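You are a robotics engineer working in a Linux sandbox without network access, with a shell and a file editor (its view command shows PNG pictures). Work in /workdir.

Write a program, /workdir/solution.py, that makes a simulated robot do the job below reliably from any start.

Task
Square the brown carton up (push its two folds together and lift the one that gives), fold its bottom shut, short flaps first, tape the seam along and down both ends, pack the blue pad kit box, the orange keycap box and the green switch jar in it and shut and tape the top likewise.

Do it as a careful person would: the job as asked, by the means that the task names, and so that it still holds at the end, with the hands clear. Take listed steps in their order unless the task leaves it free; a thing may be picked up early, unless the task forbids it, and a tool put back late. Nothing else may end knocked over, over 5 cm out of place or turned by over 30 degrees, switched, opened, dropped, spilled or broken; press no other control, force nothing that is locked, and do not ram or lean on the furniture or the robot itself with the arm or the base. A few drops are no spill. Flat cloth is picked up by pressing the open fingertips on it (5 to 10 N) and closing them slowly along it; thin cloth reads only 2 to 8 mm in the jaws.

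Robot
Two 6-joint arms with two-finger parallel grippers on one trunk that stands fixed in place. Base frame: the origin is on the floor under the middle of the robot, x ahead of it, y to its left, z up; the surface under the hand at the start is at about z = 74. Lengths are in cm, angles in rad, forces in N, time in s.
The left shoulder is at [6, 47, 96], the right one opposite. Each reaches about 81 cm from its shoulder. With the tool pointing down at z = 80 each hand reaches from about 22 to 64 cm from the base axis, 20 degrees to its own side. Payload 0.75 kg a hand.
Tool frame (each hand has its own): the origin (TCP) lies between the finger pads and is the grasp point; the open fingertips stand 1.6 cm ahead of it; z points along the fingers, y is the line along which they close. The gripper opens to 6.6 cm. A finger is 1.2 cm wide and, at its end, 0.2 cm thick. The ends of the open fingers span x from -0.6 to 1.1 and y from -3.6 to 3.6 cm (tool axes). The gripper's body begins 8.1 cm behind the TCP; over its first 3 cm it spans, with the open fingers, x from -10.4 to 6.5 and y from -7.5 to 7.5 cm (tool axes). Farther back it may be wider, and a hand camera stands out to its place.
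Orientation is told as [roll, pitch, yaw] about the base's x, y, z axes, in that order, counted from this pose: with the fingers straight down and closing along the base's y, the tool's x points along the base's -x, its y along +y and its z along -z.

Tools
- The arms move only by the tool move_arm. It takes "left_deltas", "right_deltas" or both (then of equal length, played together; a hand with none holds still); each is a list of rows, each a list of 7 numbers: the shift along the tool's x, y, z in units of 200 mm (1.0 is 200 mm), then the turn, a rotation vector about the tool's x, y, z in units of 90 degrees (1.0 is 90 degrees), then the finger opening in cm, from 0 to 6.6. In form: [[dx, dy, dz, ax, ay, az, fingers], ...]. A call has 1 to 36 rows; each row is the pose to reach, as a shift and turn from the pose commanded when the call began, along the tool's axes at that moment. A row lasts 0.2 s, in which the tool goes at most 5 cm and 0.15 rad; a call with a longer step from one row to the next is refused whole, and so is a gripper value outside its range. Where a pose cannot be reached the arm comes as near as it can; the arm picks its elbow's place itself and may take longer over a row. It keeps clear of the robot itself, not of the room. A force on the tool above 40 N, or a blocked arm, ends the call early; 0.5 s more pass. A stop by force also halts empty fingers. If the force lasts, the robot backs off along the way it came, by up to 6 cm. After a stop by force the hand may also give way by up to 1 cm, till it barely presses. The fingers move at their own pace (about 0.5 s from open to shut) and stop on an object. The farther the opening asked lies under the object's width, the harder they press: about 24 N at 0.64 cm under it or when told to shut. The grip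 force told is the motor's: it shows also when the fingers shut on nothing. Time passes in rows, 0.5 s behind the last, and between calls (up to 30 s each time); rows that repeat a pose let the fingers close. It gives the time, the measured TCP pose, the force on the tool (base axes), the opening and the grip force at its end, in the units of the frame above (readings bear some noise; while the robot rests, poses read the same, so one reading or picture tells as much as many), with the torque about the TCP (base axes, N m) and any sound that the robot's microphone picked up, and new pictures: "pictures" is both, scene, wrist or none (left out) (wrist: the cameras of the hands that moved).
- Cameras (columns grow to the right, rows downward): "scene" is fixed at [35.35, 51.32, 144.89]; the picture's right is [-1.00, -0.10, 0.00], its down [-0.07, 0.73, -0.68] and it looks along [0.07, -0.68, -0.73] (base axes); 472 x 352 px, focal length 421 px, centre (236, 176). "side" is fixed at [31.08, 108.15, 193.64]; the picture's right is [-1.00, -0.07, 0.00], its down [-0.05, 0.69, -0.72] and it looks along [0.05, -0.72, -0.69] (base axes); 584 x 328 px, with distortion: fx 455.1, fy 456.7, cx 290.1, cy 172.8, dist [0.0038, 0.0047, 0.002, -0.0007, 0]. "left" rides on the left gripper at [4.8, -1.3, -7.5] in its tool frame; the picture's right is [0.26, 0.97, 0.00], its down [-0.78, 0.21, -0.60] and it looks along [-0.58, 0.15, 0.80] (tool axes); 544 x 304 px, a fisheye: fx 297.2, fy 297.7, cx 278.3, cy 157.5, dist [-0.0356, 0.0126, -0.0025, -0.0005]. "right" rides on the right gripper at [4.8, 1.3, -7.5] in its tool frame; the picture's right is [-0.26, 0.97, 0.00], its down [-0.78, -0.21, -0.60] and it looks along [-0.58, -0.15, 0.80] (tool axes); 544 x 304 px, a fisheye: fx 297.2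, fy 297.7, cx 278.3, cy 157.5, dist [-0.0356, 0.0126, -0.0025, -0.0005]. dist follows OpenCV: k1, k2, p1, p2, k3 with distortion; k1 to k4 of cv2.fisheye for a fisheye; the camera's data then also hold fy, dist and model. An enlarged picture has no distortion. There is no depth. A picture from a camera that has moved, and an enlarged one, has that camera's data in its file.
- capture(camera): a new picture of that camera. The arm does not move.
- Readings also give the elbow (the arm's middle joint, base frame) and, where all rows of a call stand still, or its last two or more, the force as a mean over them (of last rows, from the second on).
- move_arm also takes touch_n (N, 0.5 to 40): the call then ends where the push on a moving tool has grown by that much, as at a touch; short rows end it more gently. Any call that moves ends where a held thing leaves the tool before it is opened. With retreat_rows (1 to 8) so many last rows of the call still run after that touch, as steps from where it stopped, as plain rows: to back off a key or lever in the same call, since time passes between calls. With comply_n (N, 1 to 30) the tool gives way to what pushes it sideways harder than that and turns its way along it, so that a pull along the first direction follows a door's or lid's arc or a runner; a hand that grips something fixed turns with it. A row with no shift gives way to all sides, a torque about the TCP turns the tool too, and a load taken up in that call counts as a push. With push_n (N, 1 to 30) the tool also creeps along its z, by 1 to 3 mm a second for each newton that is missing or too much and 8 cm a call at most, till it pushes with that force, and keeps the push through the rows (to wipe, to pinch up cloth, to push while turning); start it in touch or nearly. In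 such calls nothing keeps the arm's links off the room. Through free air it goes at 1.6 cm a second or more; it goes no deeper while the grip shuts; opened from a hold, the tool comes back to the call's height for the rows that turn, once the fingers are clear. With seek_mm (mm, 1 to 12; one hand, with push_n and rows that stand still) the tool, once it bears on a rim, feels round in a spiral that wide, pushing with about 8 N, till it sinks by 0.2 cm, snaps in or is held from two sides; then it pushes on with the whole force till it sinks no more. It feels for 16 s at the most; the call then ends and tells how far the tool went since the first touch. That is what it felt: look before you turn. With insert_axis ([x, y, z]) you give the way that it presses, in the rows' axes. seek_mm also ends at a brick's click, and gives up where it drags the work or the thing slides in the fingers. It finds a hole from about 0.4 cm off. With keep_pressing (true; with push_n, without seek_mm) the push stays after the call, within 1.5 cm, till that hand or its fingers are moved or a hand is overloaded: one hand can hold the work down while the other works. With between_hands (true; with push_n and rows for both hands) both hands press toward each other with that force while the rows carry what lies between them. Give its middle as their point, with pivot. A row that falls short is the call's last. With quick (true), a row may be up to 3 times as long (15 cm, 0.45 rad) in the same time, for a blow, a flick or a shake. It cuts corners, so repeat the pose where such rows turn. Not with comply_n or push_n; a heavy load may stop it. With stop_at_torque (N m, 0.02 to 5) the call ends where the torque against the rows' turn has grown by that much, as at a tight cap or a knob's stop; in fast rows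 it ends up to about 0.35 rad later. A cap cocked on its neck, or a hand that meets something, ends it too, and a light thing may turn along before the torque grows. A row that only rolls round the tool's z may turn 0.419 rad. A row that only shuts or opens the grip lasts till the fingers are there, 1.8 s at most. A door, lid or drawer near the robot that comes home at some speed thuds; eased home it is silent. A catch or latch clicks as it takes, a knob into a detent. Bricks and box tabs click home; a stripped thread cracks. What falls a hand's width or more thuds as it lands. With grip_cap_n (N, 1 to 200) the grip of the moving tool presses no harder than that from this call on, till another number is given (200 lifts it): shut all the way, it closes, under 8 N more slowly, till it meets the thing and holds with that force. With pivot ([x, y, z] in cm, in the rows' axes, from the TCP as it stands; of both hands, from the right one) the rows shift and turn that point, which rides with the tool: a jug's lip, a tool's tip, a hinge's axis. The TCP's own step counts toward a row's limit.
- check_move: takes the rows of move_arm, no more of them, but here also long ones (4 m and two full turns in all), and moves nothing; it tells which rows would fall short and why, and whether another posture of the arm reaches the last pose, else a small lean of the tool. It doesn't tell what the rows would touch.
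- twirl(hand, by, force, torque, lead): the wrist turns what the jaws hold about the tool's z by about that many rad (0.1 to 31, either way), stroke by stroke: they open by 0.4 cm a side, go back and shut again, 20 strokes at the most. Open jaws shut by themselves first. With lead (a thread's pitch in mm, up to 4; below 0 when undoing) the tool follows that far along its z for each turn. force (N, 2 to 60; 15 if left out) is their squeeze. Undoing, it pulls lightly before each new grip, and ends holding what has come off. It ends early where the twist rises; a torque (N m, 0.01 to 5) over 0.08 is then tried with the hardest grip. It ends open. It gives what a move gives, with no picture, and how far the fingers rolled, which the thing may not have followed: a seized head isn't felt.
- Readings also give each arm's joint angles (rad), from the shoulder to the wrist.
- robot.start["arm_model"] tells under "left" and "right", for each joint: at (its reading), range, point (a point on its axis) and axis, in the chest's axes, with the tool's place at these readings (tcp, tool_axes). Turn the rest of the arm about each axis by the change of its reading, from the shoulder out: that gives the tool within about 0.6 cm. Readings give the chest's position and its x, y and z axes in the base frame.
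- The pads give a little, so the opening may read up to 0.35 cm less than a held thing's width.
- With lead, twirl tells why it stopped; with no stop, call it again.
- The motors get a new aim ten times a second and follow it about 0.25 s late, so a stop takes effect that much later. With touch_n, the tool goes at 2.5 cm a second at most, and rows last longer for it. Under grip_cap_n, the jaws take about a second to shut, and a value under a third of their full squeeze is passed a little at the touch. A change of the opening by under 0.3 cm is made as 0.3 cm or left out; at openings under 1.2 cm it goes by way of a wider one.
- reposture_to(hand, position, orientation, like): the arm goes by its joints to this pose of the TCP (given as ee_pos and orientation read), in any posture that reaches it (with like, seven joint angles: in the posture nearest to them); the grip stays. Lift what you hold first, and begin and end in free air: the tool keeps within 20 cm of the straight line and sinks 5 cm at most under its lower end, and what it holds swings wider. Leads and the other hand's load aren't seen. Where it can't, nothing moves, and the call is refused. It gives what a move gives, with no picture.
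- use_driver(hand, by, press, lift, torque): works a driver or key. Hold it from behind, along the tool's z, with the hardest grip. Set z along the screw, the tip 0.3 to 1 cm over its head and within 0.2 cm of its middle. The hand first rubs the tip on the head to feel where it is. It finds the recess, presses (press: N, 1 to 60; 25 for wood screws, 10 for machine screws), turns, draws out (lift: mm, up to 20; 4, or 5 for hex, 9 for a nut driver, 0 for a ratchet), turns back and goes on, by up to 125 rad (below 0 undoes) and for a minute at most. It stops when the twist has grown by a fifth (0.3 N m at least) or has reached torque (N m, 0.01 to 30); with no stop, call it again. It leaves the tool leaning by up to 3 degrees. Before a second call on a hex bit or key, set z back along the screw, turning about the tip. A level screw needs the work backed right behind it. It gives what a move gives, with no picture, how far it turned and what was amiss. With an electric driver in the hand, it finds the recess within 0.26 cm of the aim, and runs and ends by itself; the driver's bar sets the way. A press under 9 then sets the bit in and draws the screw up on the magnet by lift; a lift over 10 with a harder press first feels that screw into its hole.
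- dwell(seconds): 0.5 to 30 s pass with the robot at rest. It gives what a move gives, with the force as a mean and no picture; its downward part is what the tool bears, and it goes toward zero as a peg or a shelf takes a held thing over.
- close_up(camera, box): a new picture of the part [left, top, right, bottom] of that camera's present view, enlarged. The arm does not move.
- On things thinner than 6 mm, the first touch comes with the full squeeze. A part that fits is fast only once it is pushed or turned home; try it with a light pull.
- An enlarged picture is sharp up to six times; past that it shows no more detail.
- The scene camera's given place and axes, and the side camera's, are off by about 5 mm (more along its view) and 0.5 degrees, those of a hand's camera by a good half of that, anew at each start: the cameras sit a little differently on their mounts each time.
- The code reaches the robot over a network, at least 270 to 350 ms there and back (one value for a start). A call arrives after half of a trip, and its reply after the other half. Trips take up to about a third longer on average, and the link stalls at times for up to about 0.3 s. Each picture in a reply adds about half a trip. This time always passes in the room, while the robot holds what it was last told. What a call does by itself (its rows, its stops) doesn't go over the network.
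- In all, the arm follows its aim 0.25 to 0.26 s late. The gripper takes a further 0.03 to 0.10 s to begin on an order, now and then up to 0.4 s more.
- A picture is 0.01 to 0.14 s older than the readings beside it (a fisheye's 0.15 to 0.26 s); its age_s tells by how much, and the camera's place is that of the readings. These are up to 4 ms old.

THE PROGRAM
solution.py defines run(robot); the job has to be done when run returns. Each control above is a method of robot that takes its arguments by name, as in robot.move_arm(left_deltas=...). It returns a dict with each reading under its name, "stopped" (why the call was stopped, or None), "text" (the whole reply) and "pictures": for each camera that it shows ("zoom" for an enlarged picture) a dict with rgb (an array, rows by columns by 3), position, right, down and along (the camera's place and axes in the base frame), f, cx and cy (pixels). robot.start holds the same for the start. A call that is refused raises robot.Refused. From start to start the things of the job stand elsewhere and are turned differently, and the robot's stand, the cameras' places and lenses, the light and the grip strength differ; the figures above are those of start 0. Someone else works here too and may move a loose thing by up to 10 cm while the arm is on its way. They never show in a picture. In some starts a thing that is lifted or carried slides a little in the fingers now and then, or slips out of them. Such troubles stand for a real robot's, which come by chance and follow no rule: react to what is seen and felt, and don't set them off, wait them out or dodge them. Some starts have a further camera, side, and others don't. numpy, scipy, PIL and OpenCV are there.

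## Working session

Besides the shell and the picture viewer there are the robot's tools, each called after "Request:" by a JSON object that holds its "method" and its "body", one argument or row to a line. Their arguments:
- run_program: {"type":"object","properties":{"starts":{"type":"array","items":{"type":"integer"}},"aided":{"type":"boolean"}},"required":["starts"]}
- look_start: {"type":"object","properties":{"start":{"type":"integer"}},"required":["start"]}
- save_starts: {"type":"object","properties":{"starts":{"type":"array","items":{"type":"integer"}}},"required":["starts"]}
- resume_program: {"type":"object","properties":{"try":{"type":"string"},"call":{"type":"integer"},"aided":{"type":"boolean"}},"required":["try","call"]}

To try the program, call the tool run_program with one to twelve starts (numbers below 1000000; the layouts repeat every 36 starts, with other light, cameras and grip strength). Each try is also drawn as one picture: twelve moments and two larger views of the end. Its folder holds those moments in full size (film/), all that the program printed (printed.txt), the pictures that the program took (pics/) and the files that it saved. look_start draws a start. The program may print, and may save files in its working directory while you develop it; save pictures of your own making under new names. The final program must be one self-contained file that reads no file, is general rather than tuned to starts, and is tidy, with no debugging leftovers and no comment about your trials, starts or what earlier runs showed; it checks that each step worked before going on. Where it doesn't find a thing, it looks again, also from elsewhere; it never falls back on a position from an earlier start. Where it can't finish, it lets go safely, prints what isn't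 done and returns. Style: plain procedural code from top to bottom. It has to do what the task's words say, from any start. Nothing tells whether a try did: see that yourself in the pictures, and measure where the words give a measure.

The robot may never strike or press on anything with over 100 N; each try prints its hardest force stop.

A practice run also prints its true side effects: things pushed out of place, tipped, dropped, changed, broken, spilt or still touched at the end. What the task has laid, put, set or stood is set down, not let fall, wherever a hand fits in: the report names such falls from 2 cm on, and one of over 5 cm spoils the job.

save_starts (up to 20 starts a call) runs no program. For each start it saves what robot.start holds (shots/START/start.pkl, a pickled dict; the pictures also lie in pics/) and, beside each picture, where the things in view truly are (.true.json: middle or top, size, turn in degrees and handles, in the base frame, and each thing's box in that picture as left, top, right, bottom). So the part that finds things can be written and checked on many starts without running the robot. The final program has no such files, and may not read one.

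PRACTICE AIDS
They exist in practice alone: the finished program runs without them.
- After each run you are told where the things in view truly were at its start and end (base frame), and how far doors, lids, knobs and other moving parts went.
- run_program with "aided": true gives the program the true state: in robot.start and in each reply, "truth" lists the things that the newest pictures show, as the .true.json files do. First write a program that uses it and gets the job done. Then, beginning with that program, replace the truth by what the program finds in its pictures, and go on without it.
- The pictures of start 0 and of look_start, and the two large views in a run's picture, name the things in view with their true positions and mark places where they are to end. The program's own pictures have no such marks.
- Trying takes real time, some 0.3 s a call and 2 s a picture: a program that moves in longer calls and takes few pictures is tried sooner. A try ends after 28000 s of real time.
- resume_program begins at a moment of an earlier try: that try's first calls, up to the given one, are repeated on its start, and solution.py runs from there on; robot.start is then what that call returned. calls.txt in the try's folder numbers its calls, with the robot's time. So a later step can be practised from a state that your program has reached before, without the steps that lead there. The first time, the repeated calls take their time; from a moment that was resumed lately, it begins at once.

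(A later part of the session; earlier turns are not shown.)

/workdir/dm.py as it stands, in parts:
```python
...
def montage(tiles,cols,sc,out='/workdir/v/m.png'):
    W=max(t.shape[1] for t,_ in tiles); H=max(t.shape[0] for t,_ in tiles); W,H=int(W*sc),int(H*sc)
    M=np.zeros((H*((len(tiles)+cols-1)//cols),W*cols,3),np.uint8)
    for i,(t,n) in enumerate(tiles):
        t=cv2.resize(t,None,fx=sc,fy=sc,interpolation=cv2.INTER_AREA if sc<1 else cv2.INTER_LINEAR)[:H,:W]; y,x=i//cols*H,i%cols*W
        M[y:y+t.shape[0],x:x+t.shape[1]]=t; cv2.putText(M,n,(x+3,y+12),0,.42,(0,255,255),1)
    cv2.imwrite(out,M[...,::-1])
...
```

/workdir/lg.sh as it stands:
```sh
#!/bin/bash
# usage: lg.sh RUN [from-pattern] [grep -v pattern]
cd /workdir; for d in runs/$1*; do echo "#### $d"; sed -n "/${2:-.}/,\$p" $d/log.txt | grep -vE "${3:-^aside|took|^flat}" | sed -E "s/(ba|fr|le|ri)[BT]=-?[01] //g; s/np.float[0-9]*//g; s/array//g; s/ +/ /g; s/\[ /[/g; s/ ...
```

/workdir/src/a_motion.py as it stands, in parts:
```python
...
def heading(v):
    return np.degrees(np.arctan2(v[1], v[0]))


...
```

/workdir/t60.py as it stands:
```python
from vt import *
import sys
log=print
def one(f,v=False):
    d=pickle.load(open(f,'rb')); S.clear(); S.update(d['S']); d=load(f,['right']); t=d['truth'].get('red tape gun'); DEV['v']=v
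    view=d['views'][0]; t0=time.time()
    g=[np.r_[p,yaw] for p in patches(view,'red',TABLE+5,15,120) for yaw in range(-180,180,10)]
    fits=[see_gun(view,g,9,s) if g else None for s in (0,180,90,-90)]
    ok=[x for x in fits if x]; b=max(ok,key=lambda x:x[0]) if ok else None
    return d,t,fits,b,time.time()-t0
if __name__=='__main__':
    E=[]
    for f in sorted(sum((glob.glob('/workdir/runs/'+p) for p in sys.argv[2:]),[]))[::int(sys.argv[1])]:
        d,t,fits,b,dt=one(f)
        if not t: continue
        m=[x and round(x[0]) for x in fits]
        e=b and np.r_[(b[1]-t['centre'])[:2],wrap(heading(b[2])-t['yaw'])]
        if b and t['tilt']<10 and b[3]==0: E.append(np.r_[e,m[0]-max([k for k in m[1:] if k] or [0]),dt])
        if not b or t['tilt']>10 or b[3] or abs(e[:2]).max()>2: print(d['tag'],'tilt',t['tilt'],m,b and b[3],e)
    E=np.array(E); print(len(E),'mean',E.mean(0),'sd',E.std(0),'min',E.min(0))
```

Request:
{"method": "run_program", "body": {
  "starts": [170,172,173,176,165],
  "aided": true
}}

```text
start 170: the program ran to its end; ended at 597 s after 358 calls; force stops 1, the hardest at 40 N; side effects: none; picture: runs/084_start170/film.png
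truly, at the start (base frame, cm): brown carton middle [33.5, -1.1, 74.2], turned -70.0 degrees; blue pad kit box middle [27.6, 18.2, 75.9], turned 156.0 degrees; brown carton inside top [29.3, -2.6, 81.8], turned -70.0 degrees; orange keycap box middle [39.3, 23.5, 75.3], turned -93.0 degrees; green switch jar middle [46.9, 19.3, 76.2], turned -95.0 degrees; brown carton front bottom flap middle [25.1, -4.1, 74.2], turned to 0.0 degrees (shut 90.0, open 0.0); brown carton left bottom flap middle [24.3, -0.7, 74.8], turned to 0.0 degrees (shut 90.0, open 0.0); brown carton back bottom flap middle [30.3, -18.2, 75.1], turned to 0.0 degrees (shut 90.0, open 0.0); brown carton left wall middle [32.3, 2.2, 74.8], turned to 2.0 degrees (shut 90.0, open 0.0); brown carton back wall middle [38.6, -15.2, 75.1], turned to 178.0 degrees (shut 90.0, open 0.0); brown carton right bottom flap middle [31.8, -21.4, 74.4], turned to -0.0 degrees (shut 90.0, open 0.0); brown carton right wall middle [39.8, -18.5, 74.4], turned to 2.0 degrees (shut 90.0, open 0.0); green plug middle [38.4, 48.5, 74.5], turned -90.0 degrees; brown carton left top flap middle [40.3, 5.1, 74.8], turned to 0.0 degrees (shut 90.0, open 0.0); brown carton front top flap middle [41.8, 2.0, 74.2], turned to 0.0 degrees (shut 90.0, open 0.0); brown carton back top flap middle [47.0, -12.1, 75.1], turned to 0.0 degrees (shut 90.0, open 0.0)
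truly, at the end (base frame, cm): brown carton middle [33.7, 0.1, 74.2], turned -70.0 degrees; blue pad kit box middle [27.6, 18.2, 75.9], turned 156.0 degrees; brown carton inside top [29.5, -1.4, 81.8], turned -70.0 degrees; orange keycap box middle [39.3, 23.5, 75.3], turned -93.0 degrees; green switch jar middle [46.9, 19.3, 76.2], turned -95.0 degrees; red tape gun middle [37.1, -48.0, 76.9], turned -32.0 degrees; brown carton right bottom flap middle [31.9, -20.2, 74.4], turned to 0.2 degrees (shut 90.0, open 0.0); brown carton back bottom flap middle [30.4, -17.0, 75.1], turned to 0.2 degrees (shut 90.0, open 0.0); brown carton left wall middle [32.5, 3.4, 74.8], turned to 2.0 degrees (shut 90.0, open 0.0); green plug middle [38.4, 48.5, 74.5], turned -90.0 degrees; brown carton left top flap middle [40.5, 6.3, 74.8], turned to 0.0 degrees (shut 90.0, open 0.0); brown carton right wall middle [39.9, -17.3, 74.4], turned to 2.0 degrees (shut 90.0, open 0.0); brown carton left bottom flap middle [24.5, 0.6, 74.8], turned to 0.3 degrees (shut 90.0, open 0.0); green cable middle [28.8, 53.5, 74.3]; brown carton back wall middle [38.7, -14.0, 75.1], turned to 178.0 degrees (shut 90.0, open 0.0); brown carton front top flap middle [42.0, 3.1, 74.2], turned to 0.2 degrees (shut 90.0, open 0.0)
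truly, parts that move: brown carton front bottom flap turns from 90 (shut) to 0 (open) degrees: 0 at the start, 0 to 0 on the way, 0 at the end; brown carton left bottom flap turns from 90 (shut) to 0 (open) degrees: 0 at the start, 0 to 0.3 on the way, 0.3 at the end; brown carton back bottom flap turns from 90 (shut) to 0 (open) degrees: 0 at the start, 0 to 0.2 on the way, 0.2 at the end; brown carton left wall turns from 90 (shut) to 0 (open) degrees: 2 at the start, 2 to 2 on the way, 2 at the end; brown carton back wall turns from 90 (shut) to 0 (open) degrees: 178 at the start, 178 to 178 on the way, 178 at the end; brown carton right bottom flap turns from 90 (shut) to 0 (open) degrees: -0 at the start, -0 to 0.2 on the way, 0.2 at the end; brown carton right wall turns from 90 (shut) to 0 (open) degrees: 2 at the start, 2 to 2 on the way, 2 at the end; brown carton left top flap turns from 90 (shut) to 0 (open) degrees: 0 at the start, 0 to 0 on the way, 0 at the end

start 172: the program ran to its end; ended at 862 s after 512 calls; force stops 0; side effects: none; picture: runs/084_start172/film.png
truly, at the start (base frame, cm): brown carton middle [46.4, -6.2, 74.2], turned -106.0 degrees; blue pad kit box middle [32.9, 18.1, 75.9], turned 38.0 degrees; brown carton inside top [42.1, -5.0, 81.8], turned -106.0 degrees; orange keycap box middle [46.5, 24.4, 75.3], turned -93.0 degrees; green switch jar middle [55.3, 18.2, 76.2], turned -100.0 degrees; brown carton back bottom flap middle [33.8, -18.3, 75.1], turned to 0.0 degrees (shut 90.0, open 0.0); brown carton right bottom flap middle [33.2, -21.7, 74.4], turned to -0.0 degrees (shut 90.0, open 0.0); brown carton front bottom flap middle [37.8, -3.8, 74.2], turned to 0.0 degrees (shut 90.0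, open 0.0); brown carton back wall middle [42.3, -20.7, 75.1], turned to 178.0 degrees (shut 90.0, open 0.0); brown carton left bottom flap middle [39.2, -0.6, 74.8], turned to 0.0 degrees (shut 90.0, open 0.0); brown carton right wall middle [41.4, -24.1, 74.4], turned to 2.0 degrees (shut 90.0, open 0.0); brown carton left wall middle [47.3, -2.9, 74.8], turned to 2.0 degrees (shut 90.0, open 0.0); brown carton back top flap middle [50.9, -23.1, 75.1], turned to 0.0 degrees (shut 90.0, open 0.0); brown carton right top flap middle [49.5, -26.4, 74.4], turned to -0.0 degrees (shut 90.0, open 0.0); brown carton front top flap middle [54.9, -8.7, 74.2], turned to 0.0 degrees (shut 90.0, open 0.0); brown carton left top flap middle [55.5, -5.2, 74.8], turned to 0.0 degrees (shut 90.0, open 0.0)
truly, at the end (base frame, cm): brown carton middle [45.5, -4.1, 74.2], turned -98.0 degrees; blue pad kit box middle [32.9, 18.1, 75.9], turned 38.0 degrees; brown carton inside top [41.1, -3.5, 81.8], turned -98.0 degrees; orange keycap box middle [46.5, 24.4, 75.3], turned -93.0 degrees; green switch jar middle [55.3, 18.2, 76.2], turned -100.0 degrees; red tape gun middle [66.2, -39.5, 79.3], turned 71.0 degrees; brown carton right top flap middle [51.4, -23.6, 74.4], turned to 0.1 degrees (shut 90.0, open 0.0); brown carton back top flap middle [52.3, -20.1, 75.1], turned to -0.3 degrees (shut 90.0, open 0.0); brown carton right wall middle [43.0, -22.4, 74.4], turned to 2.0 degrees (shut 90.0, open 0.0); brown carton back wall middle [43.5, -18.9, 75.1], turned to 178.0 degrees (shut 90.0, open 0.0); brown carton right bottom flap middle [34.6, -21.3, 74.4], turned to -0.0 degrees (shut 90.0, open 0.0); leaflet middle [75.8, -13.8, 87.3], turned -81.0 degrees; brown carton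 back bottom flap middle [34.7, -17.7, 75.1], turned to 0.4 degrees (shut 90.0, open 0.0); green plug middle [43.4, 48.5, 74.5], turned -90.0 degrees; green cable middle [33.8, 53.5, 74.3]; brown carton front top flap middle [54.3, -5.3, 74.2], turned to -0.0 degrees (shut 90.0, open 0.0)
truly, parts that move: brown carton back bottom flap turns from 90 (shut) to 0 (open) degrees: 0 at the start, 0 to 0.6 on the way, 0.4 at the end; brown carton right bottom flap turns from 90 (shut) to 0 (open) degrees: -0 at the start, -0 to -0 on the way, -0 at the end; brown carton front bottom flap turns from 90 (shut) to 0 (open) degrees: 0 at the start, 0 to 0.4 on the way, 0.4 at the end; brown carton back wall turns from 90 (shut) to 0 (open) degrees: 178 at the start, 178 to 178 on the way, 178 at the end; brown carton left bottom flap turns from 90 (shut) to 0 (open) degrees: 0 at the start, 0 to 0 on the way, -0 at the end; brown carton right wall turns from 90 (shut) to 0 (open) degrees: 2 at the start, 2 to 2 on the way, 2 at the end; brown carton left wall turns from 90 (shut) to 0 (open) degrees: 2 at the start, 2 to 2 on the way, 2 at the end; brown carton back top flap turns from 90 (shut) to 0 (open) degrees: 0 at the start, -0.4 to 0 on the way, -0.3 at the end

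start 173: the program ran to its end; ended at 155 s after 112 calls; force stops 0; side effects: none; picture: runs/084_start173/film.png
truly, at the start (base frame, cm): brown carton middle [43.1, 2.8, 74.2], turned -86.0 degrees; blue pad kit box middle [25.8, 18.1, 75.9], turned -99.0 degrees; brown carton inside top [38.6, 2.4, 81.8], turned -86.0 degrees; orange keycap box middle [39.2, 25.6, 75.3], turned -46.0 degrees; green switch jar middle [51.8, 18.8, 76.2], turned -100.0 degrees; brown carton back bottom flap middle [35.3, -12.8, 75.1], turned to 0.0 degrees (shut 90.0, open 0.0); brown carton front bottom flap middle [34.2, 2.1, 74.2], turned to 0.0 degrees (shut 90.0, open 0.0); brown carton left bottom flap middle [34.4, 5.7, 74.8], turned to 0.0 degrees (shut 90.0, open 0.0); brown carton back wall middle [44.2, -12.2, 75.1], turned to 178.0 degrees (shut 90.0, open 0.0); brown carton right bottom flap middle [36.0, -16.3, 74.4], turned to -0.0 degrees (shut 90.0, open 0.0); brown carton left wall middle [42.8, 6.3, 74.8], turned to 2.0 degrees (shut 90.0, open 0.0); brown carton right wall middle [44.5, -15.7, 74.4], turned to 2.0 degrees (shut 90.0, open 0.0); brown carton back top flap middle [53.1, -11.5, 75.1], turned to 0.0 degrees (shut 90.0, open 0.0); brown carton front top flap middle [52.0, 3.4, 74.2], turned to 0.0 degrees (shut 90.0, open 0.0); brown carton left top flap middle [51.3, 6.9, 74.8], turned to 0.0 degrees (shut 90.0, open 0.0); brown carton right top flap middle [52.9, -15.1, 74.4], turned to -0.0 degrees (shut 90.0, open 0.0)
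truly, at the end (base frame, cm): brown carton middle [44.2, 3.8, 74.2], turned -90.0 degrees; blue pad kit box middle [25.8, 18.1, 75.9], turned -99.0 degrees; brown carton inside top [39.8, 3.8, 81.8], turned -90.0 degrees; orange keycap box middle [39.2, 25.6, 75.3], turned -46.0 degrees; green switch jar middle [51.8, 18.8, 76.2], turned -100.0 degrees; red tape gun middle [27.1, -26.4, 76.9], turned -92.0 degrees; brown carton right bottom flap middle [35.9, -14.7, 74.4], turned to -0.0 degrees (shut 90.0, open 0.0); brown carton back bottom flap middle [35.4, -11.2, 75.1], turned to 0.4 degrees (shut 90.0, open 0.0); brown carton right wall middle [44.3, -14.7, 74.4], turned to 2.0 degrees (shut 90.0, open 0.0); brown carton back wall middle [44.3, -11.2, 75.1], turned to 178.0 degrees (shut 90.0, open 0.0); brown carton front bottom flap middle [35.3, 3.8, 74.2], turned to 0.4 degrees (shut 90.0, open 0.0); brown carton left bottom flap middle [35.7, 7.3, 74.8], turned to 0.0 degrees (shut 90.0, open 0.0); brown carton right top flap middle [52.8, -14.6, 74.5], turned to 0.2 degrees (shut 90.0, open 0.0); green plug middle [38.4, 48.5, 74.5], turned -90.0 degrees; brown carton back top flap middle [53.2, -11.1, 75.1], turned to 0.0 degrees (shut 90.0, open 0.0); brown carton left wall middle [44.2, 7.3, 74.8], turned to 2.0 degrees (shut 90.0, open 0.0)
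truly, parts that move: brown carton back bottom flap turns from 90 (shut) to 0 (open) degrees: 0 at the start, 0 to 0.5 on the way, 0.4 at the end; brown carton front bottom flap turns from 90 (shut) to 0 (open) degrees: 0 at the start, 0 to 0.4 on the way, 0.4 at the end; brown carton left bottom flap turns from 90 (shut) to 0 (open) degrees: 0 at the start, 0 to 0 on the way, 0 at the end; brown carton back wall turns from 90 (shut) to 0 (open) degrees: 178 at the start, 178 to 178 on the way, 178 at the end; brown carton right bottom flap turns from 90 (shut) to 0 (open) degrees: -0 at the start, -0 to -0 on the way, -0 at the end; brown carton left wall turns from 90 (shut) to 0 (open) degrees: 2 at the start, 2 to 2 on the way, 2 at the end; brown carton right wall turns from 90 (shut) to 0 (open) degrees: 2 at the start, 2 to 2 on the way, 2 at the end; brown carton back top flap turns from 90 (shut) to 0 (open) degrees: 0 at the start, 0 to 0 on the way, 0 at the end

start 176: the program ran to its end; ended at 757 s after 469 calls; force stops 2, the hardest at 46 N; side effects: none; picture: runs/084_start176/film.png
truly, at the start (base frame, cm): brown carton middle [37.3, -4.0, 74.2], turned -90.0 degrees; blue pad kit box middle [28.5, 14.5, 75.9], turned 125.0 degrees; brown carton inside top [32.8, -4.0, 81.8], turned -90.0 degrees; orange keycap box middle [40.9, 19.8, 75.3], turned 77.0 degrees; green switch jar middle [50.3, 19.0, 76.2], turned -90.0 degrees; brown carton back wall middle [37.3, -19.0, 75.1], turned to 178.0 degrees (shut 90.0, open 0.0); brown carton back bottom flap middle [28.4, -19.0, 75.1], turned to 0.0 degrees (shut 90.0, open 0.0); brown carton front bottom flap middle [28.4, -4.0, 74.2], turned to 0.0 degrees (shut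 90.0, open 0.0); brown carton right bottom flap middle [28.8, -22.5, 74.4], turned to -0.0 degrees (shut 90.0, open 0.0); brown carton right wall middle [37.3, -22.5, 74.4], turned to 2.0 degrees (shut 90.0, open 0.0); brown carton left bottom flap middle [28.8, -0.5, 74.8], turned to 0.0 degrees (shut 90.0, open 0.0); brown carton left wall middle [37.3, -0.5, 74.8], turned to 2.0 degrees (shut 90.0, open 0.0); brown carton back top flap middle [46.2, -19.0, 75.1], turned to 0.0 degrees (shut 90.0, open 0.0); brown carton front top flap middle [46.2, -4.0, 74.2], turned to 0.0 degrees (shut 90.0, open 0.0); brown carton right top flap middle [45.8, -22.5, 74.4], turned to -0.0 degrees (shut 90.0, open 0.0); brown carton left top flap middle [45.8, -0.5, 74.8], turned to 0.0 degrees (shut 90.0, open 0.0)
truly, at the end (base frame, cm): brown carton middle [33.1, -3.9, 74.2], turned -101.0 degrees; blue pad kit box middle [28.5, 14.5, 75.9], turned 125.0 degrees; brown carton inside top [28.7, -3.0, 81.9], turned -101.0 degrees; orange keycap box middle [40.9, 19.8, 75.3], turned 77.0 degrees; green switch jar middle [50.3, 19.0, 76.2], turned -90.0 degrees; red tape gun middle [40.2, -43.6, 76.9], turned -12.0 degrees; brown carton right wall middle [29.4, -22.1, 74.4], turned to 2.0 degrees (shut 90.0, open 0.0); brown carton right top flap middle [37.7, -23.7, 74.4], turned to -0.0 degrees (shut 90.0, open 0.0); brown carton back wall middle [30.1, -18.6, 75.1], turned to 178.0 degrees (shut 90.0, open 0.0); brown carton right bottom flap middle [21.1, -20.3, 74.4], turned to 0.1 degrees (shut 90.0, open 0.0); brown carton back top flap middle [38.8, -20.4, 75.1], turned to 0.4 degrees (shut 90.0, open 0.0); brown carton back bottom flap middle [21.4, -16.8, 75.1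], turned to 0.2 degrees (shut 90.0, open 0.0); green plug middle [38.4, 48.5, 74.5], turned -90.0 degrees; brown carton left bottom flap middle [25.5, 1.2, 74.8], turned to 0.2 degrees (shut 90.0, open 0.0); green cable middle [28.8, 53.5, 74.3]; brown carton left wall middle [33.8, -0.5, 74.8], turned to 2.0 degrees (shut 90.0, open 0.0)
truly, parts that move: brown carton back wall turns from 90 (shut) to 0 (open) degrees: 178 at the start, 178 to 178 on the way, 178 at the end; brown carton back bottom flap turns from 90 (shut) to 0 (open) degrees: 0 at the start, 0 to 0.2 on the way, 0.2 at the end; brown carton front bottom flap turns from 90 (shut) to 0 (open) degrees: 0 at the start, 0 to 0 on the way, -0 at the end; brown carton right bottom flap turns from 90 (shut) to 0 (open) degrees: -0 at the start, -0 to 0.1 on the way, 0.1 at the end; brown carton right wall turns from 90 (shut) to 0 (open) degrees: 2 at the start, 2 to 2 on the way, 2 at the end; brown carton left bottom flap turns from 90 (shut) to 0 (open) degrees: 0 at the start, 0 to 0.2 on the way, 0.2 at the end; brown carton left wall turns from 90 (shut) to 0 (open) degrees: 2 at the start, 2 to 2 on the way, 2 at the end; brown carton back top flap turns from 90 (shut) to 0 (open) degrees: 0 at the start, 0 to 0.4 on the way, 0.4 at the end

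start 165: the program ran to its end; ended at 746 s after 491 calls; force stops 2, the hardest at 48 N; side effects: none; picture: runs/084_start165/film.png
truly, at the start (base frame, cm): brown carton middle [32.3, -5.3, 74.2], turned -89.0 degrees; blue pad kit box middle [26.2, 12.6, 75.9], turned 170.0 degrees; brown carton inside top [27.8, -5.4, 81.8], turned -89.0 degrees; orange keycap box middle [40.6, 23.0, 75.3], turned -61.0 degrees; green switch jar middle [50.3, 14.0, 76.2], turned -90.0 degrees; brown carton back top flap middle [41.3, -20.2, 75.1], turned to 0.0 degrees (shut 90.0, open 0.0); brown carton back wall middle [32.5, -20.3, 75.1], turned to 178.0 degrees (shut 90.0, open 0.0); brown carton front top flap middle [41.1, -5.2, 74.2], turned to 0.0 degrees (shut 90.0, open 0.0); brown carton back bottom flap middle [23.6, -20.4, 75.1], turned to 0.0 degrees (shut 90.0, open 0.0); brown carton left top flap middle [40.7, -1.7, 74.8], turned to 0.0 degrees (shut 90.0, open 0.0); brown carton left wall middle [32.2, -1.8, 74.8], turned to 2.0 degrees (shut 90.0, open 0.0); brown carton front bottom flap middle [23.4, -5.5, 74.2], turned to 0.0 degrees (shut 90.0, open 0.0); brown carton left bottom flap middle [23.7, -1.9, 74.8], turned to 0.0 degrees (shut 90.0, open 0.0); leaflet middle [68.3, -15.0, 87.3], turned -90.0 degrees; green plug middle [38.4, 43.5, 74.5], turned -90.0 degrees; red tape gun middle [39.3, -47.0, 76.9], turned -10.0 degrees
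truly, at the end (base frame, cm): brown carton middle [30.4, -3.3, 74.2], turned -84.0 degrees; blue pad kit box middle [26.2, 12.6, 75.9], turned 170.0 degrees; brown carton inside top [26.0, -3.8, 81.9], turned -84.0 degrees; orange keycap box middle [40.6, 23.0, 75.3], turned -61.0 degrees; green switch jar middle [50.3, 14.0, 76.2], turned -90.0 degrees; brown carton back bottom flap middle [23.1, -19.1, 75.1], turned to 0.0 degrees (shut 90.0, open 0.0); brown carton back wall middle [32.0, -18.2, 75.1], turned to 178.0 degrees (shut 90.0, open 0.0); brown carton front bottom flap middle [21.6, -4.2, 74.2], turned to 0.1 degrees (shut 90.0, open 0.0); brown carton back top flap middle [40.8, -17.3, 75.1], turned to 0.6 degrees (shut 90.0, open 0.0); brown carton left bottom flap middle [21.6, -0.7, 74.8], turned to 0.1 degrees (shut 90.0, open 0.0); brown carton left wall middle [30.1, 0.2, 74.8], turned to 2.0 degrees (shut 90.0, open 0.0); brown carton front top flap middle [39.3, -2.4, 74.2], turned to -0.1 degrees (shut 90.0, open 0.0); brown carton left top flap middle [38.5, 1.1, 74.8], turned to 0.1 degrees (shut 90.0, open 0.0); green plug middle [38.4, 43.5, 74.5], turned -90.0 degrees; green cable middle [28.8, 48.5, 74.3]; green plug middle [38.4, 53.5, 74.5], turned -90.0 degrees
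truly, parts that move: brown carton back top flap turns from 90 (shut) to 0 (open) degrees: 0 at the start, 0 to 0.6 on the way, 0.6 at the end; brown carton back wall turns from 90 (shut) to 0 (open) degrees: 178 at the start, 178 to 178 on the way, 178 at the end; brown carton front top flap turns from 90 (shut) to 0 (open) degrees: 0 at the start, -0.1 to 0 on the way, -0.1 at the end; brown carton back bottom flap turns from 90 (shut) to 0 (open) degrees: 0 at the start, 0 to 0 on the way, 0 at the end; brown carton left top flap turns from 90 (shut) to 0 (open) degrees: 0 at the start, 0 to 0.1 on the way, 0.1 at the end; brown carton left wall turns from 90 (shut) to 0 (open) degrees: 2 at the start, 2 to 2 on the way, 2 at the end; brown carton front bottom flap turns from 90 (shut) to 0 (open) degrees: 0 at the start, 0 to 0.1 on the way, 0.1 at the end; brown carton left bottom flap turns from 90 (shut) to 0 (open) degrees: 0 at the start, 0 to 0.1 on the way, 0.1 at the end
```

```bash
cd /workdir; ./lg.sh 084 edge "^==|LIMIT|gun up|TEXT" | awk '/#[0-9]+ gun/{ if(prev ~ /#[0-9]+ gun/ && $0 ~ /tilt 0/ && prev ~ /tilt 0/) {prev=$0; next} } {print; prev=$0}' | cut -c1-120
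```

```text
#### runs/084_start165
edge 21.3 18
 #4 gun (([39.5, -48 ]), -9, 0) err [0.2 -1 ] 1 tilt 0
DROPPED 0 0.32 ([52.2, -34.7, 76.7], -101.0, 176)
 #12 gun (([61.9, -15.6]), 84, 180) err [8.2 18.9] -177 tilt 174
 gun off home [21.2 32.4] 94
 #18 gun (([61.8, -15.3]), 86, 180) err [7 18.9] -180 tilt 175
 #19 gun (([60.4, -17 ]), 85, 180) err [5.3 17.1] 178 tilt 174
 #20 gun (([59.3, -17.2]), 87, 180) err [4 16.8] 180 tilt 174
 hanging r p=[54.9 -48.2 102.6] err=[0 -0.2 -1.4] F=[5 -1 -7] o=2.18 g=27.4
 on nose r p=[55 -48.2 99.5] err=[0.1 -0.3 -0.5] F=[13 -1 3] o=2.2 g=9.7
 laid r p=[26.8 -47.9 77 ] err=[0.3 0 0.1] F=[0 0 2] o=2.93 g=8.8
 #25 gun (([21.8, -50.3]), -170, 0) err [-16.1 -5.1] 178 tilt 174
 #26 gun (([19.8, -49.4]), -166, 0) err [-17.9 -4.5] -177 tilt 175
 #27 gun (([20.1, -48.9]), -166, 0) err [-17.5 -4.2] -177 tilt 174
 #29 gun (([30.6, -42.3]), 128, 180) err [-0.6 -0.6] 0 tilt 176
 gun off home [-10.1 5.6] 138
 #32 gun (([30.9, -42.9]), 129, 180) err [-0.3 -1.2] 1 tilt 176
 #33 gun (([30.6, -42.2]), 131, 180) err [-0.6 -0.5] 3 tilt 176
 #34 gun (([30.3, -42.1]), 131, 180) err [-0.9 -0.4] 3 tilt 176
 hanging r p=[54.9 -48.3 103.5] err=[0 -0.4 -0.5] F=[-13 0 -9] o=2.18 g=31.8
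 on nose r p=[54.9 -48.3 102.3] err=[0 -0.4 0.8] F=[4 0 8] o=2.2 g=10.9
 laid r p=[23.8 -47.9 77.1] err=[0.1 0 0.2] F=[1 1 7] o=2.21 g=8.4
 #35 gun (([35.1, -48.3]), -5, 0) err [0.2 -0.7] 1 tilt 0
 gun off home [-1.4 -2.3] -7
 #39 gun (([39.1, -50.1]), -17, 0) err [0.1 -0.8] 2 tilt 0
DROPPED 1 0 ([35.7, -66.9, 78.9], 56.0, 90)
 #44 gun (([35.3, -66.8]), 56, -90) err [-0.4 0.1] 0 tilt 90
 gun off home [-5.4 -18.9] 66
 #45 gun (([35.3, -66.9]), 56, -90) err [-0.4 0 ] 0 tilt 90
 #47 gun (([41.8, -71.4]), 38, -90) err [1.3 -0.6] -2 tilt 90
 #49 gun (([45.1, -77.2]), 23, -90) err [-0.3 0 ] -1 tilt 90
 STOPPED 443 stopped in row 17 (right hand): the force on the tool passed its limit at 45 N (the readings are from after
 STOPPED 445 stopped in row 12 (right hand): the force on the tool passed its limit at 48 N (the readings are from after
FAILED the tape gun is not found
#### runs/084_start170
edge 18.8 18
 #4 gun (([38.5, -46.9]), -24, 0) err [-0.2 -0.8] -1 tilt 0
DROPPED 0 0.55 ([44.9, -30.9, 76.9], -67.0, 180)
 #9 gun (([46.2, -31.8]), -67, 180) None
 gun off home [7.7 15.8] -43
 #10 gun (([44.7, -31.7]), -67, 180) err [-0.2 -0.8] 0 tilt 180
 #11 gun (([44.9, -31 ]), -67, 180) err [0 -0.1] 0 tilt 180
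 #12 gun (([44.8, -31.2]), -67, 180) err [-0.1 -0.3] 0 tilt 180
 hanging r p=[54.9 -47.6 103.4] err=[0 -0.1 -0.6] F=[-15 1 -9] o=2.18 g=20.8
 on nose r p=[55.1 -47.6 100.3] err=[0.2 -0.1 1 ] F=[9 2 13] o=2.19 g=10.9
 laid r p=[26 -47.8 77 ] err=[0.3 -0.2 0.1] F=[0 -2 6] o=2.31 g=10.3
 #13 gun (([33.2, -47.5]), -6, 0) err [-0.3 -0.6] -1 tilt 0
 gun off home [-1.2 -1.6] -8
 #17 gun (([37.1, -49.8]), -32, 0) err [-0.4 -1.3] -1 tilt 0
DROPPED 1 0 ([53.0, -65.3, 76.9], 53.0, 0)
 #21 gun (([52.4, -65.7]), 53, 0) err [-0.6 -0.4] 0 tilt 0
 gun off home [13.9 -18.2] 77
 #22 gun (([52.4, -65.8]), 53, 0) err [-0.6 -0.5] 0 tilt 0
 STOPPED 245 stopped in row 6 (right hand): the arm was blocked (hand on something outside); the commanded pose is now t
 STOPPED 248 stopped in row 6 (right hand): the force on the tool passed its limit at 40 N (the readings are from after 
 #25 gun (([35.4, -49.1]), -35, 0) err [-0.4 -0.7] -1 tilt 0
 gun off home [-3.1 -1.5] -11
 #26 gun (([35.7, -49.8]), -34, 0) err [-0.1 -1.4] 0 tilt 0
DROPPED 2 0 ([43.9, -55.0, 90.3], -28.0, 84)
 #30 gun (([35.7, -44.5]), -47, 0) err [-0.3 -0.9] -1 tilt 0
 gun off home [-2.8 3.1] -23
 #31 gun (([35.6, -44.4]), -47, 0) err [-0.4 -0.8] -1 tilt 0
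 gun off home [-1.6 -1.2] -8
#### runs/084_start172
edge 21.3 23
 #4 gun (([43.7, -45.6]), 4, 0) err [-0.9 0 ] 0 tilt 0
DROPPED 0 0.12 ([28.9, -28.1, 77.5], -110.0, 3)
 #11 gun (([28 , -26.4]), -110, 0) err [-0.9 1.7] 0 tilt 3
 gun off home [-15.2 19.2] -115
 #16 gun (([27., -29]), -109, 0) err [-1.9 -0.9] 1 tilt 3
 #17 gun (([28.7, -28.5]), -113, 0) err [-0.2 -0.4] -3 tilt 3
 #18 gun (([28.3, -29.1]), -113, 0) err [-0.6 -1 ] -3 tilt 3
 #19 gun (([39.3, -44.9]), 18, 0) err [-0.9 0 ] -1 tilt 0
 gun off home [-3.9 0.7] 13
 #20 gun (([39 , -44.8]), 19, 0) err [-1.2 0.1] 0 tilt 0
 gun off home [-1 1.8] 13
 #24 gun (([41.9, -43.7]), 18, 0) err [-1.2 0 ] 0 tilt 0
DROPPED 1 0 ([60.2, -62.6, 76.9], 58.0, 0)
 #28 gun (([59.8, -62.8]), 58, 0) err [-0.4 -0.2] 0 tilt 0
 gun off home [16.6 -17.3] 53
 #29 gun (([59.8, -62.8]), 58, 0) err [-0.4 -0.2] 0 tilt 0
 gun off home [-2.1 1.2] 13
 #33 gun (([40.9, -44.2]), 18, 0) err [-1.2 0.1] 0 tilt 0
DROPPED 2 0 ([37.1, -50.4, 78.9], 155.0, 90)
 #38 gun (([34.7, -48.8]), 152, -90) err [-2.4 1.6] -3 tilt 90
 gun off home [-8.5 -3.3] 147
 #39 gun (([35 , -49.3]), 153, -90) err [-2.1 1.1] -2 tilt 90
 #41 gun (([40 , -45.9]), 134, -90) err [-0.4 -0.4] -2 tilt 90
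 #43 gun (([44.4, -41.7]), 118, -90) err [-0.6 0.1] -3 tilt 90
 #45 gun (([49.5, -38.5]), 101, -90) err [-0.8 0.6] -4 tilt 90
 #47 gun (([55.3, -38.3]), 87, -90) err [-0.9 0.1] -3 tilt 90
 #49 gun (([61.3, -38.8]), 80, -90) err [-0.7 0 ] -2 tilt 90
 #51 gun (([65.4, -39.8]), 64, 0) err [-0.8 -0.3] -7 tilt 59
 #52 gun None [66.2, -39.5, 79.3]
 #53 gun (([65.3, -39.8]), 64, 0) err [-0.9 -0.3] -7 tilt 59
 #54 gun None [66.2, -39.5, 79.3]
 #55 gun (([65.5, -39.8]), 64, 0) err [-0.7 -0.3] -7 tilt 59
FAILED the tape gun is not picked up
#### runs/084_start173
edge 19.3 18
 #4 gun (([50.1, -46.3]), -17, 0) err [0.3 -0.1] 0 tilt 0
DROPPED 0 0.05 ([27.1, -26.4, 76.9], -92.0, 0)
FAILED the tape gun is not found
#### runs/084_start176
edge 20.3 18
 #4 gun (([40.4, -42.2]), -9, 0) err [1.1 -0.2] 1 tilt 0
DROPPED 0 0.64 ([42.8, -18.8, 77.8], -33.0, 178)
 #8 gun (([28.6, -7 ]), 156, 90) err [-14.2 11.8] -171 tilt 178
 gun off home [-12.1 36.1] 166
 #12 gun (([27 , -8.2]), 156, 90) err [-15.8 10.6] -171 tilt 178
 #16 gun (([27.1, -8.1]), 156, 90) err [-15.7 10.7] -171 tilt 178
 #20 gun (([45.1, -18 ]), -32, 180) err [2.3 0.8] 1 tilt 178
 #21 gun (([43.8, -19 ]), -31, 180) err [1 -0.2] 2 tilt 178
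 #22 gun (([43.3, -18.3]), -29, 180) err [0.5 0.5] 4 tilt 178
 hanging r p=[54.6 -43.2 103.3] err=[-0.2 -0.1 -0.7] F=[-6 0 -5] o=2.17 g=31.8
 on nose r p=[54.9 -43.3 98.9] err=[0 -0.2 -0.3] F=[13 1 3] o=2.19 g=10.8
 STOPPED 195 stopped in row 20 (right hand): the force on the tool passed its limit at 46 N (the readings are from after
 laid r p=[38.2 -43.2 96.9] err=[0 0 0] F=[-6 1 -0] o=2.43 g=6.4
 #24 gun (([33.4, -53.5]), -17, 0) err [0.5 -0.4] 1 tilt 0
 gun off home [-0.8 -0.5] -2
 #28 gun (([39.8, -43.9]), -11, 0) err [0.9 -0.6] 1 tilt 0
DROPPED 1 0 ([46.2, -64.2, 76.9], 55.0, 0)
 #34 gun (([46.5, -64.3]), 55, 0) err [0.3 -0.1] 0 tilt 0
 gun off home [5.8 -21.2] 65
 #35 gun (([46.4, -64.4]), 56, 0) err [0.2 -0.2] 1 tilt 0
 STOPPED 339 stopped in row 4 (right hand): the force on the tool passed its limit at 40 N (the readings are from after 
 #38 gun (([39.5, -43.6]), -8, 0) err [0.9 -0.2] 1 tilt 0
 gun off home [-1.2 -0.5] 2
 #39 gun (([39.5, -44 ]), -8, 0) err [0.9 -0.6] 1 tilt 0
DROPPED 2 0 ([42.7, -47.9, 76.9], 131.0, 0)
 #45 gun (([43.2, -48.4]), 133, 0) err [0.5 -0.5] 2 tilt 0
 gun off home [2.6 -5.3] 142
 #46 gun (([43.2, -48.4]), 132, 0) err [0.5 -0.5] 1 tilt 0
 gun off home [0.6 -0.8] -1
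```

```bash
cd /workdir && export OMP_NUM_THREADS=1 OPENBLAS_NUM_THREADS=1; cat > t62.py <<'E'
from t60 import *
T=[]
for f in sum((sorted(glob.glob('/workdir/runs/'+p)) for p in sys.argv[1:]),[]):
    d,t,fits,b,dt=one(f)
    print(d['tag'],t and (t['centre'],t['yaw'],t['tilt']),[x and (round(x[0]),round(heading(x[2]))) for x in fits])
    T.append((d['pics']['right']['rgb'],d['tag']))
montage(T,4,.6)
E
ls runs/084_start173/data | tail -9 | tr '\n' ' '; python3 t62.py '084_start165/data/1[12]_*' '084_start165/data/2[45]_*' '084_start165/data/29_*' '084_start176/data/0[78]_*' '084_start176/data/20_*' '084_start173/data/1[0-4]_*'
```

```text
06_grip_gun.pkl 07_look_for.pkl 08_look_for.pkl 09_look_for.pkl 10_look_for.pkl 11_look_for.pkl 12_look_for.pkl 13_look_for.pkl 14_look_for.pkl 165 11_look_for ([53.2, -34.5, 76.7], -100.0, 176) [(64, 85), (66, 84), (62, 89), (48, 104)]
165 12_look_for ([53.6, -34.5, 76.7], -99.0, 175) [None, None, None, None]
165 24_look_for ([38.2, -45.8, 76.7], 12.0, 176) [(50, -170), (44, -170), None, (23, -179)]
165 25_look_for ([37.9, -45.3, 76.7], 12.0, 176) [None, None, None, None]
165 29_look_for ([31.2, -41.7, 76.7], 128.0, 176) [(59, 127), (61, 128), None, None]
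176 07_look_for ([42.8, -18.8, 77.8], -33.0, 178) [(52, -28), (54, -29), (75, 156), (54, 170)]
176 08_look_for ([42.8, -18.8, 77.8], -33.0, 178) [None, None, None, None]
176 20_look_for ([42.8, -18.8, 77.8], -33.0, 178) [None, (101, -32), None, None]
173 10_look_for ([27.1, -26.4, 76.9], -92.0, 0) [None, None, None, None]
173 11_look_for ([27.1, -26.4, 76.9], -92.0, 0) [None, None, None, None]
173 12_look_for ([27.1, -26.4, 76.9], -92.0, 0) [None, None, None, None]
173 13_look_for ([27.1, -26.4, 76.9], -92.0, 0) [None, None, None, None]
173 14_look_for ([27.1, -26.4, 76.9], -92.0, 0) [None, None, None, None]
```

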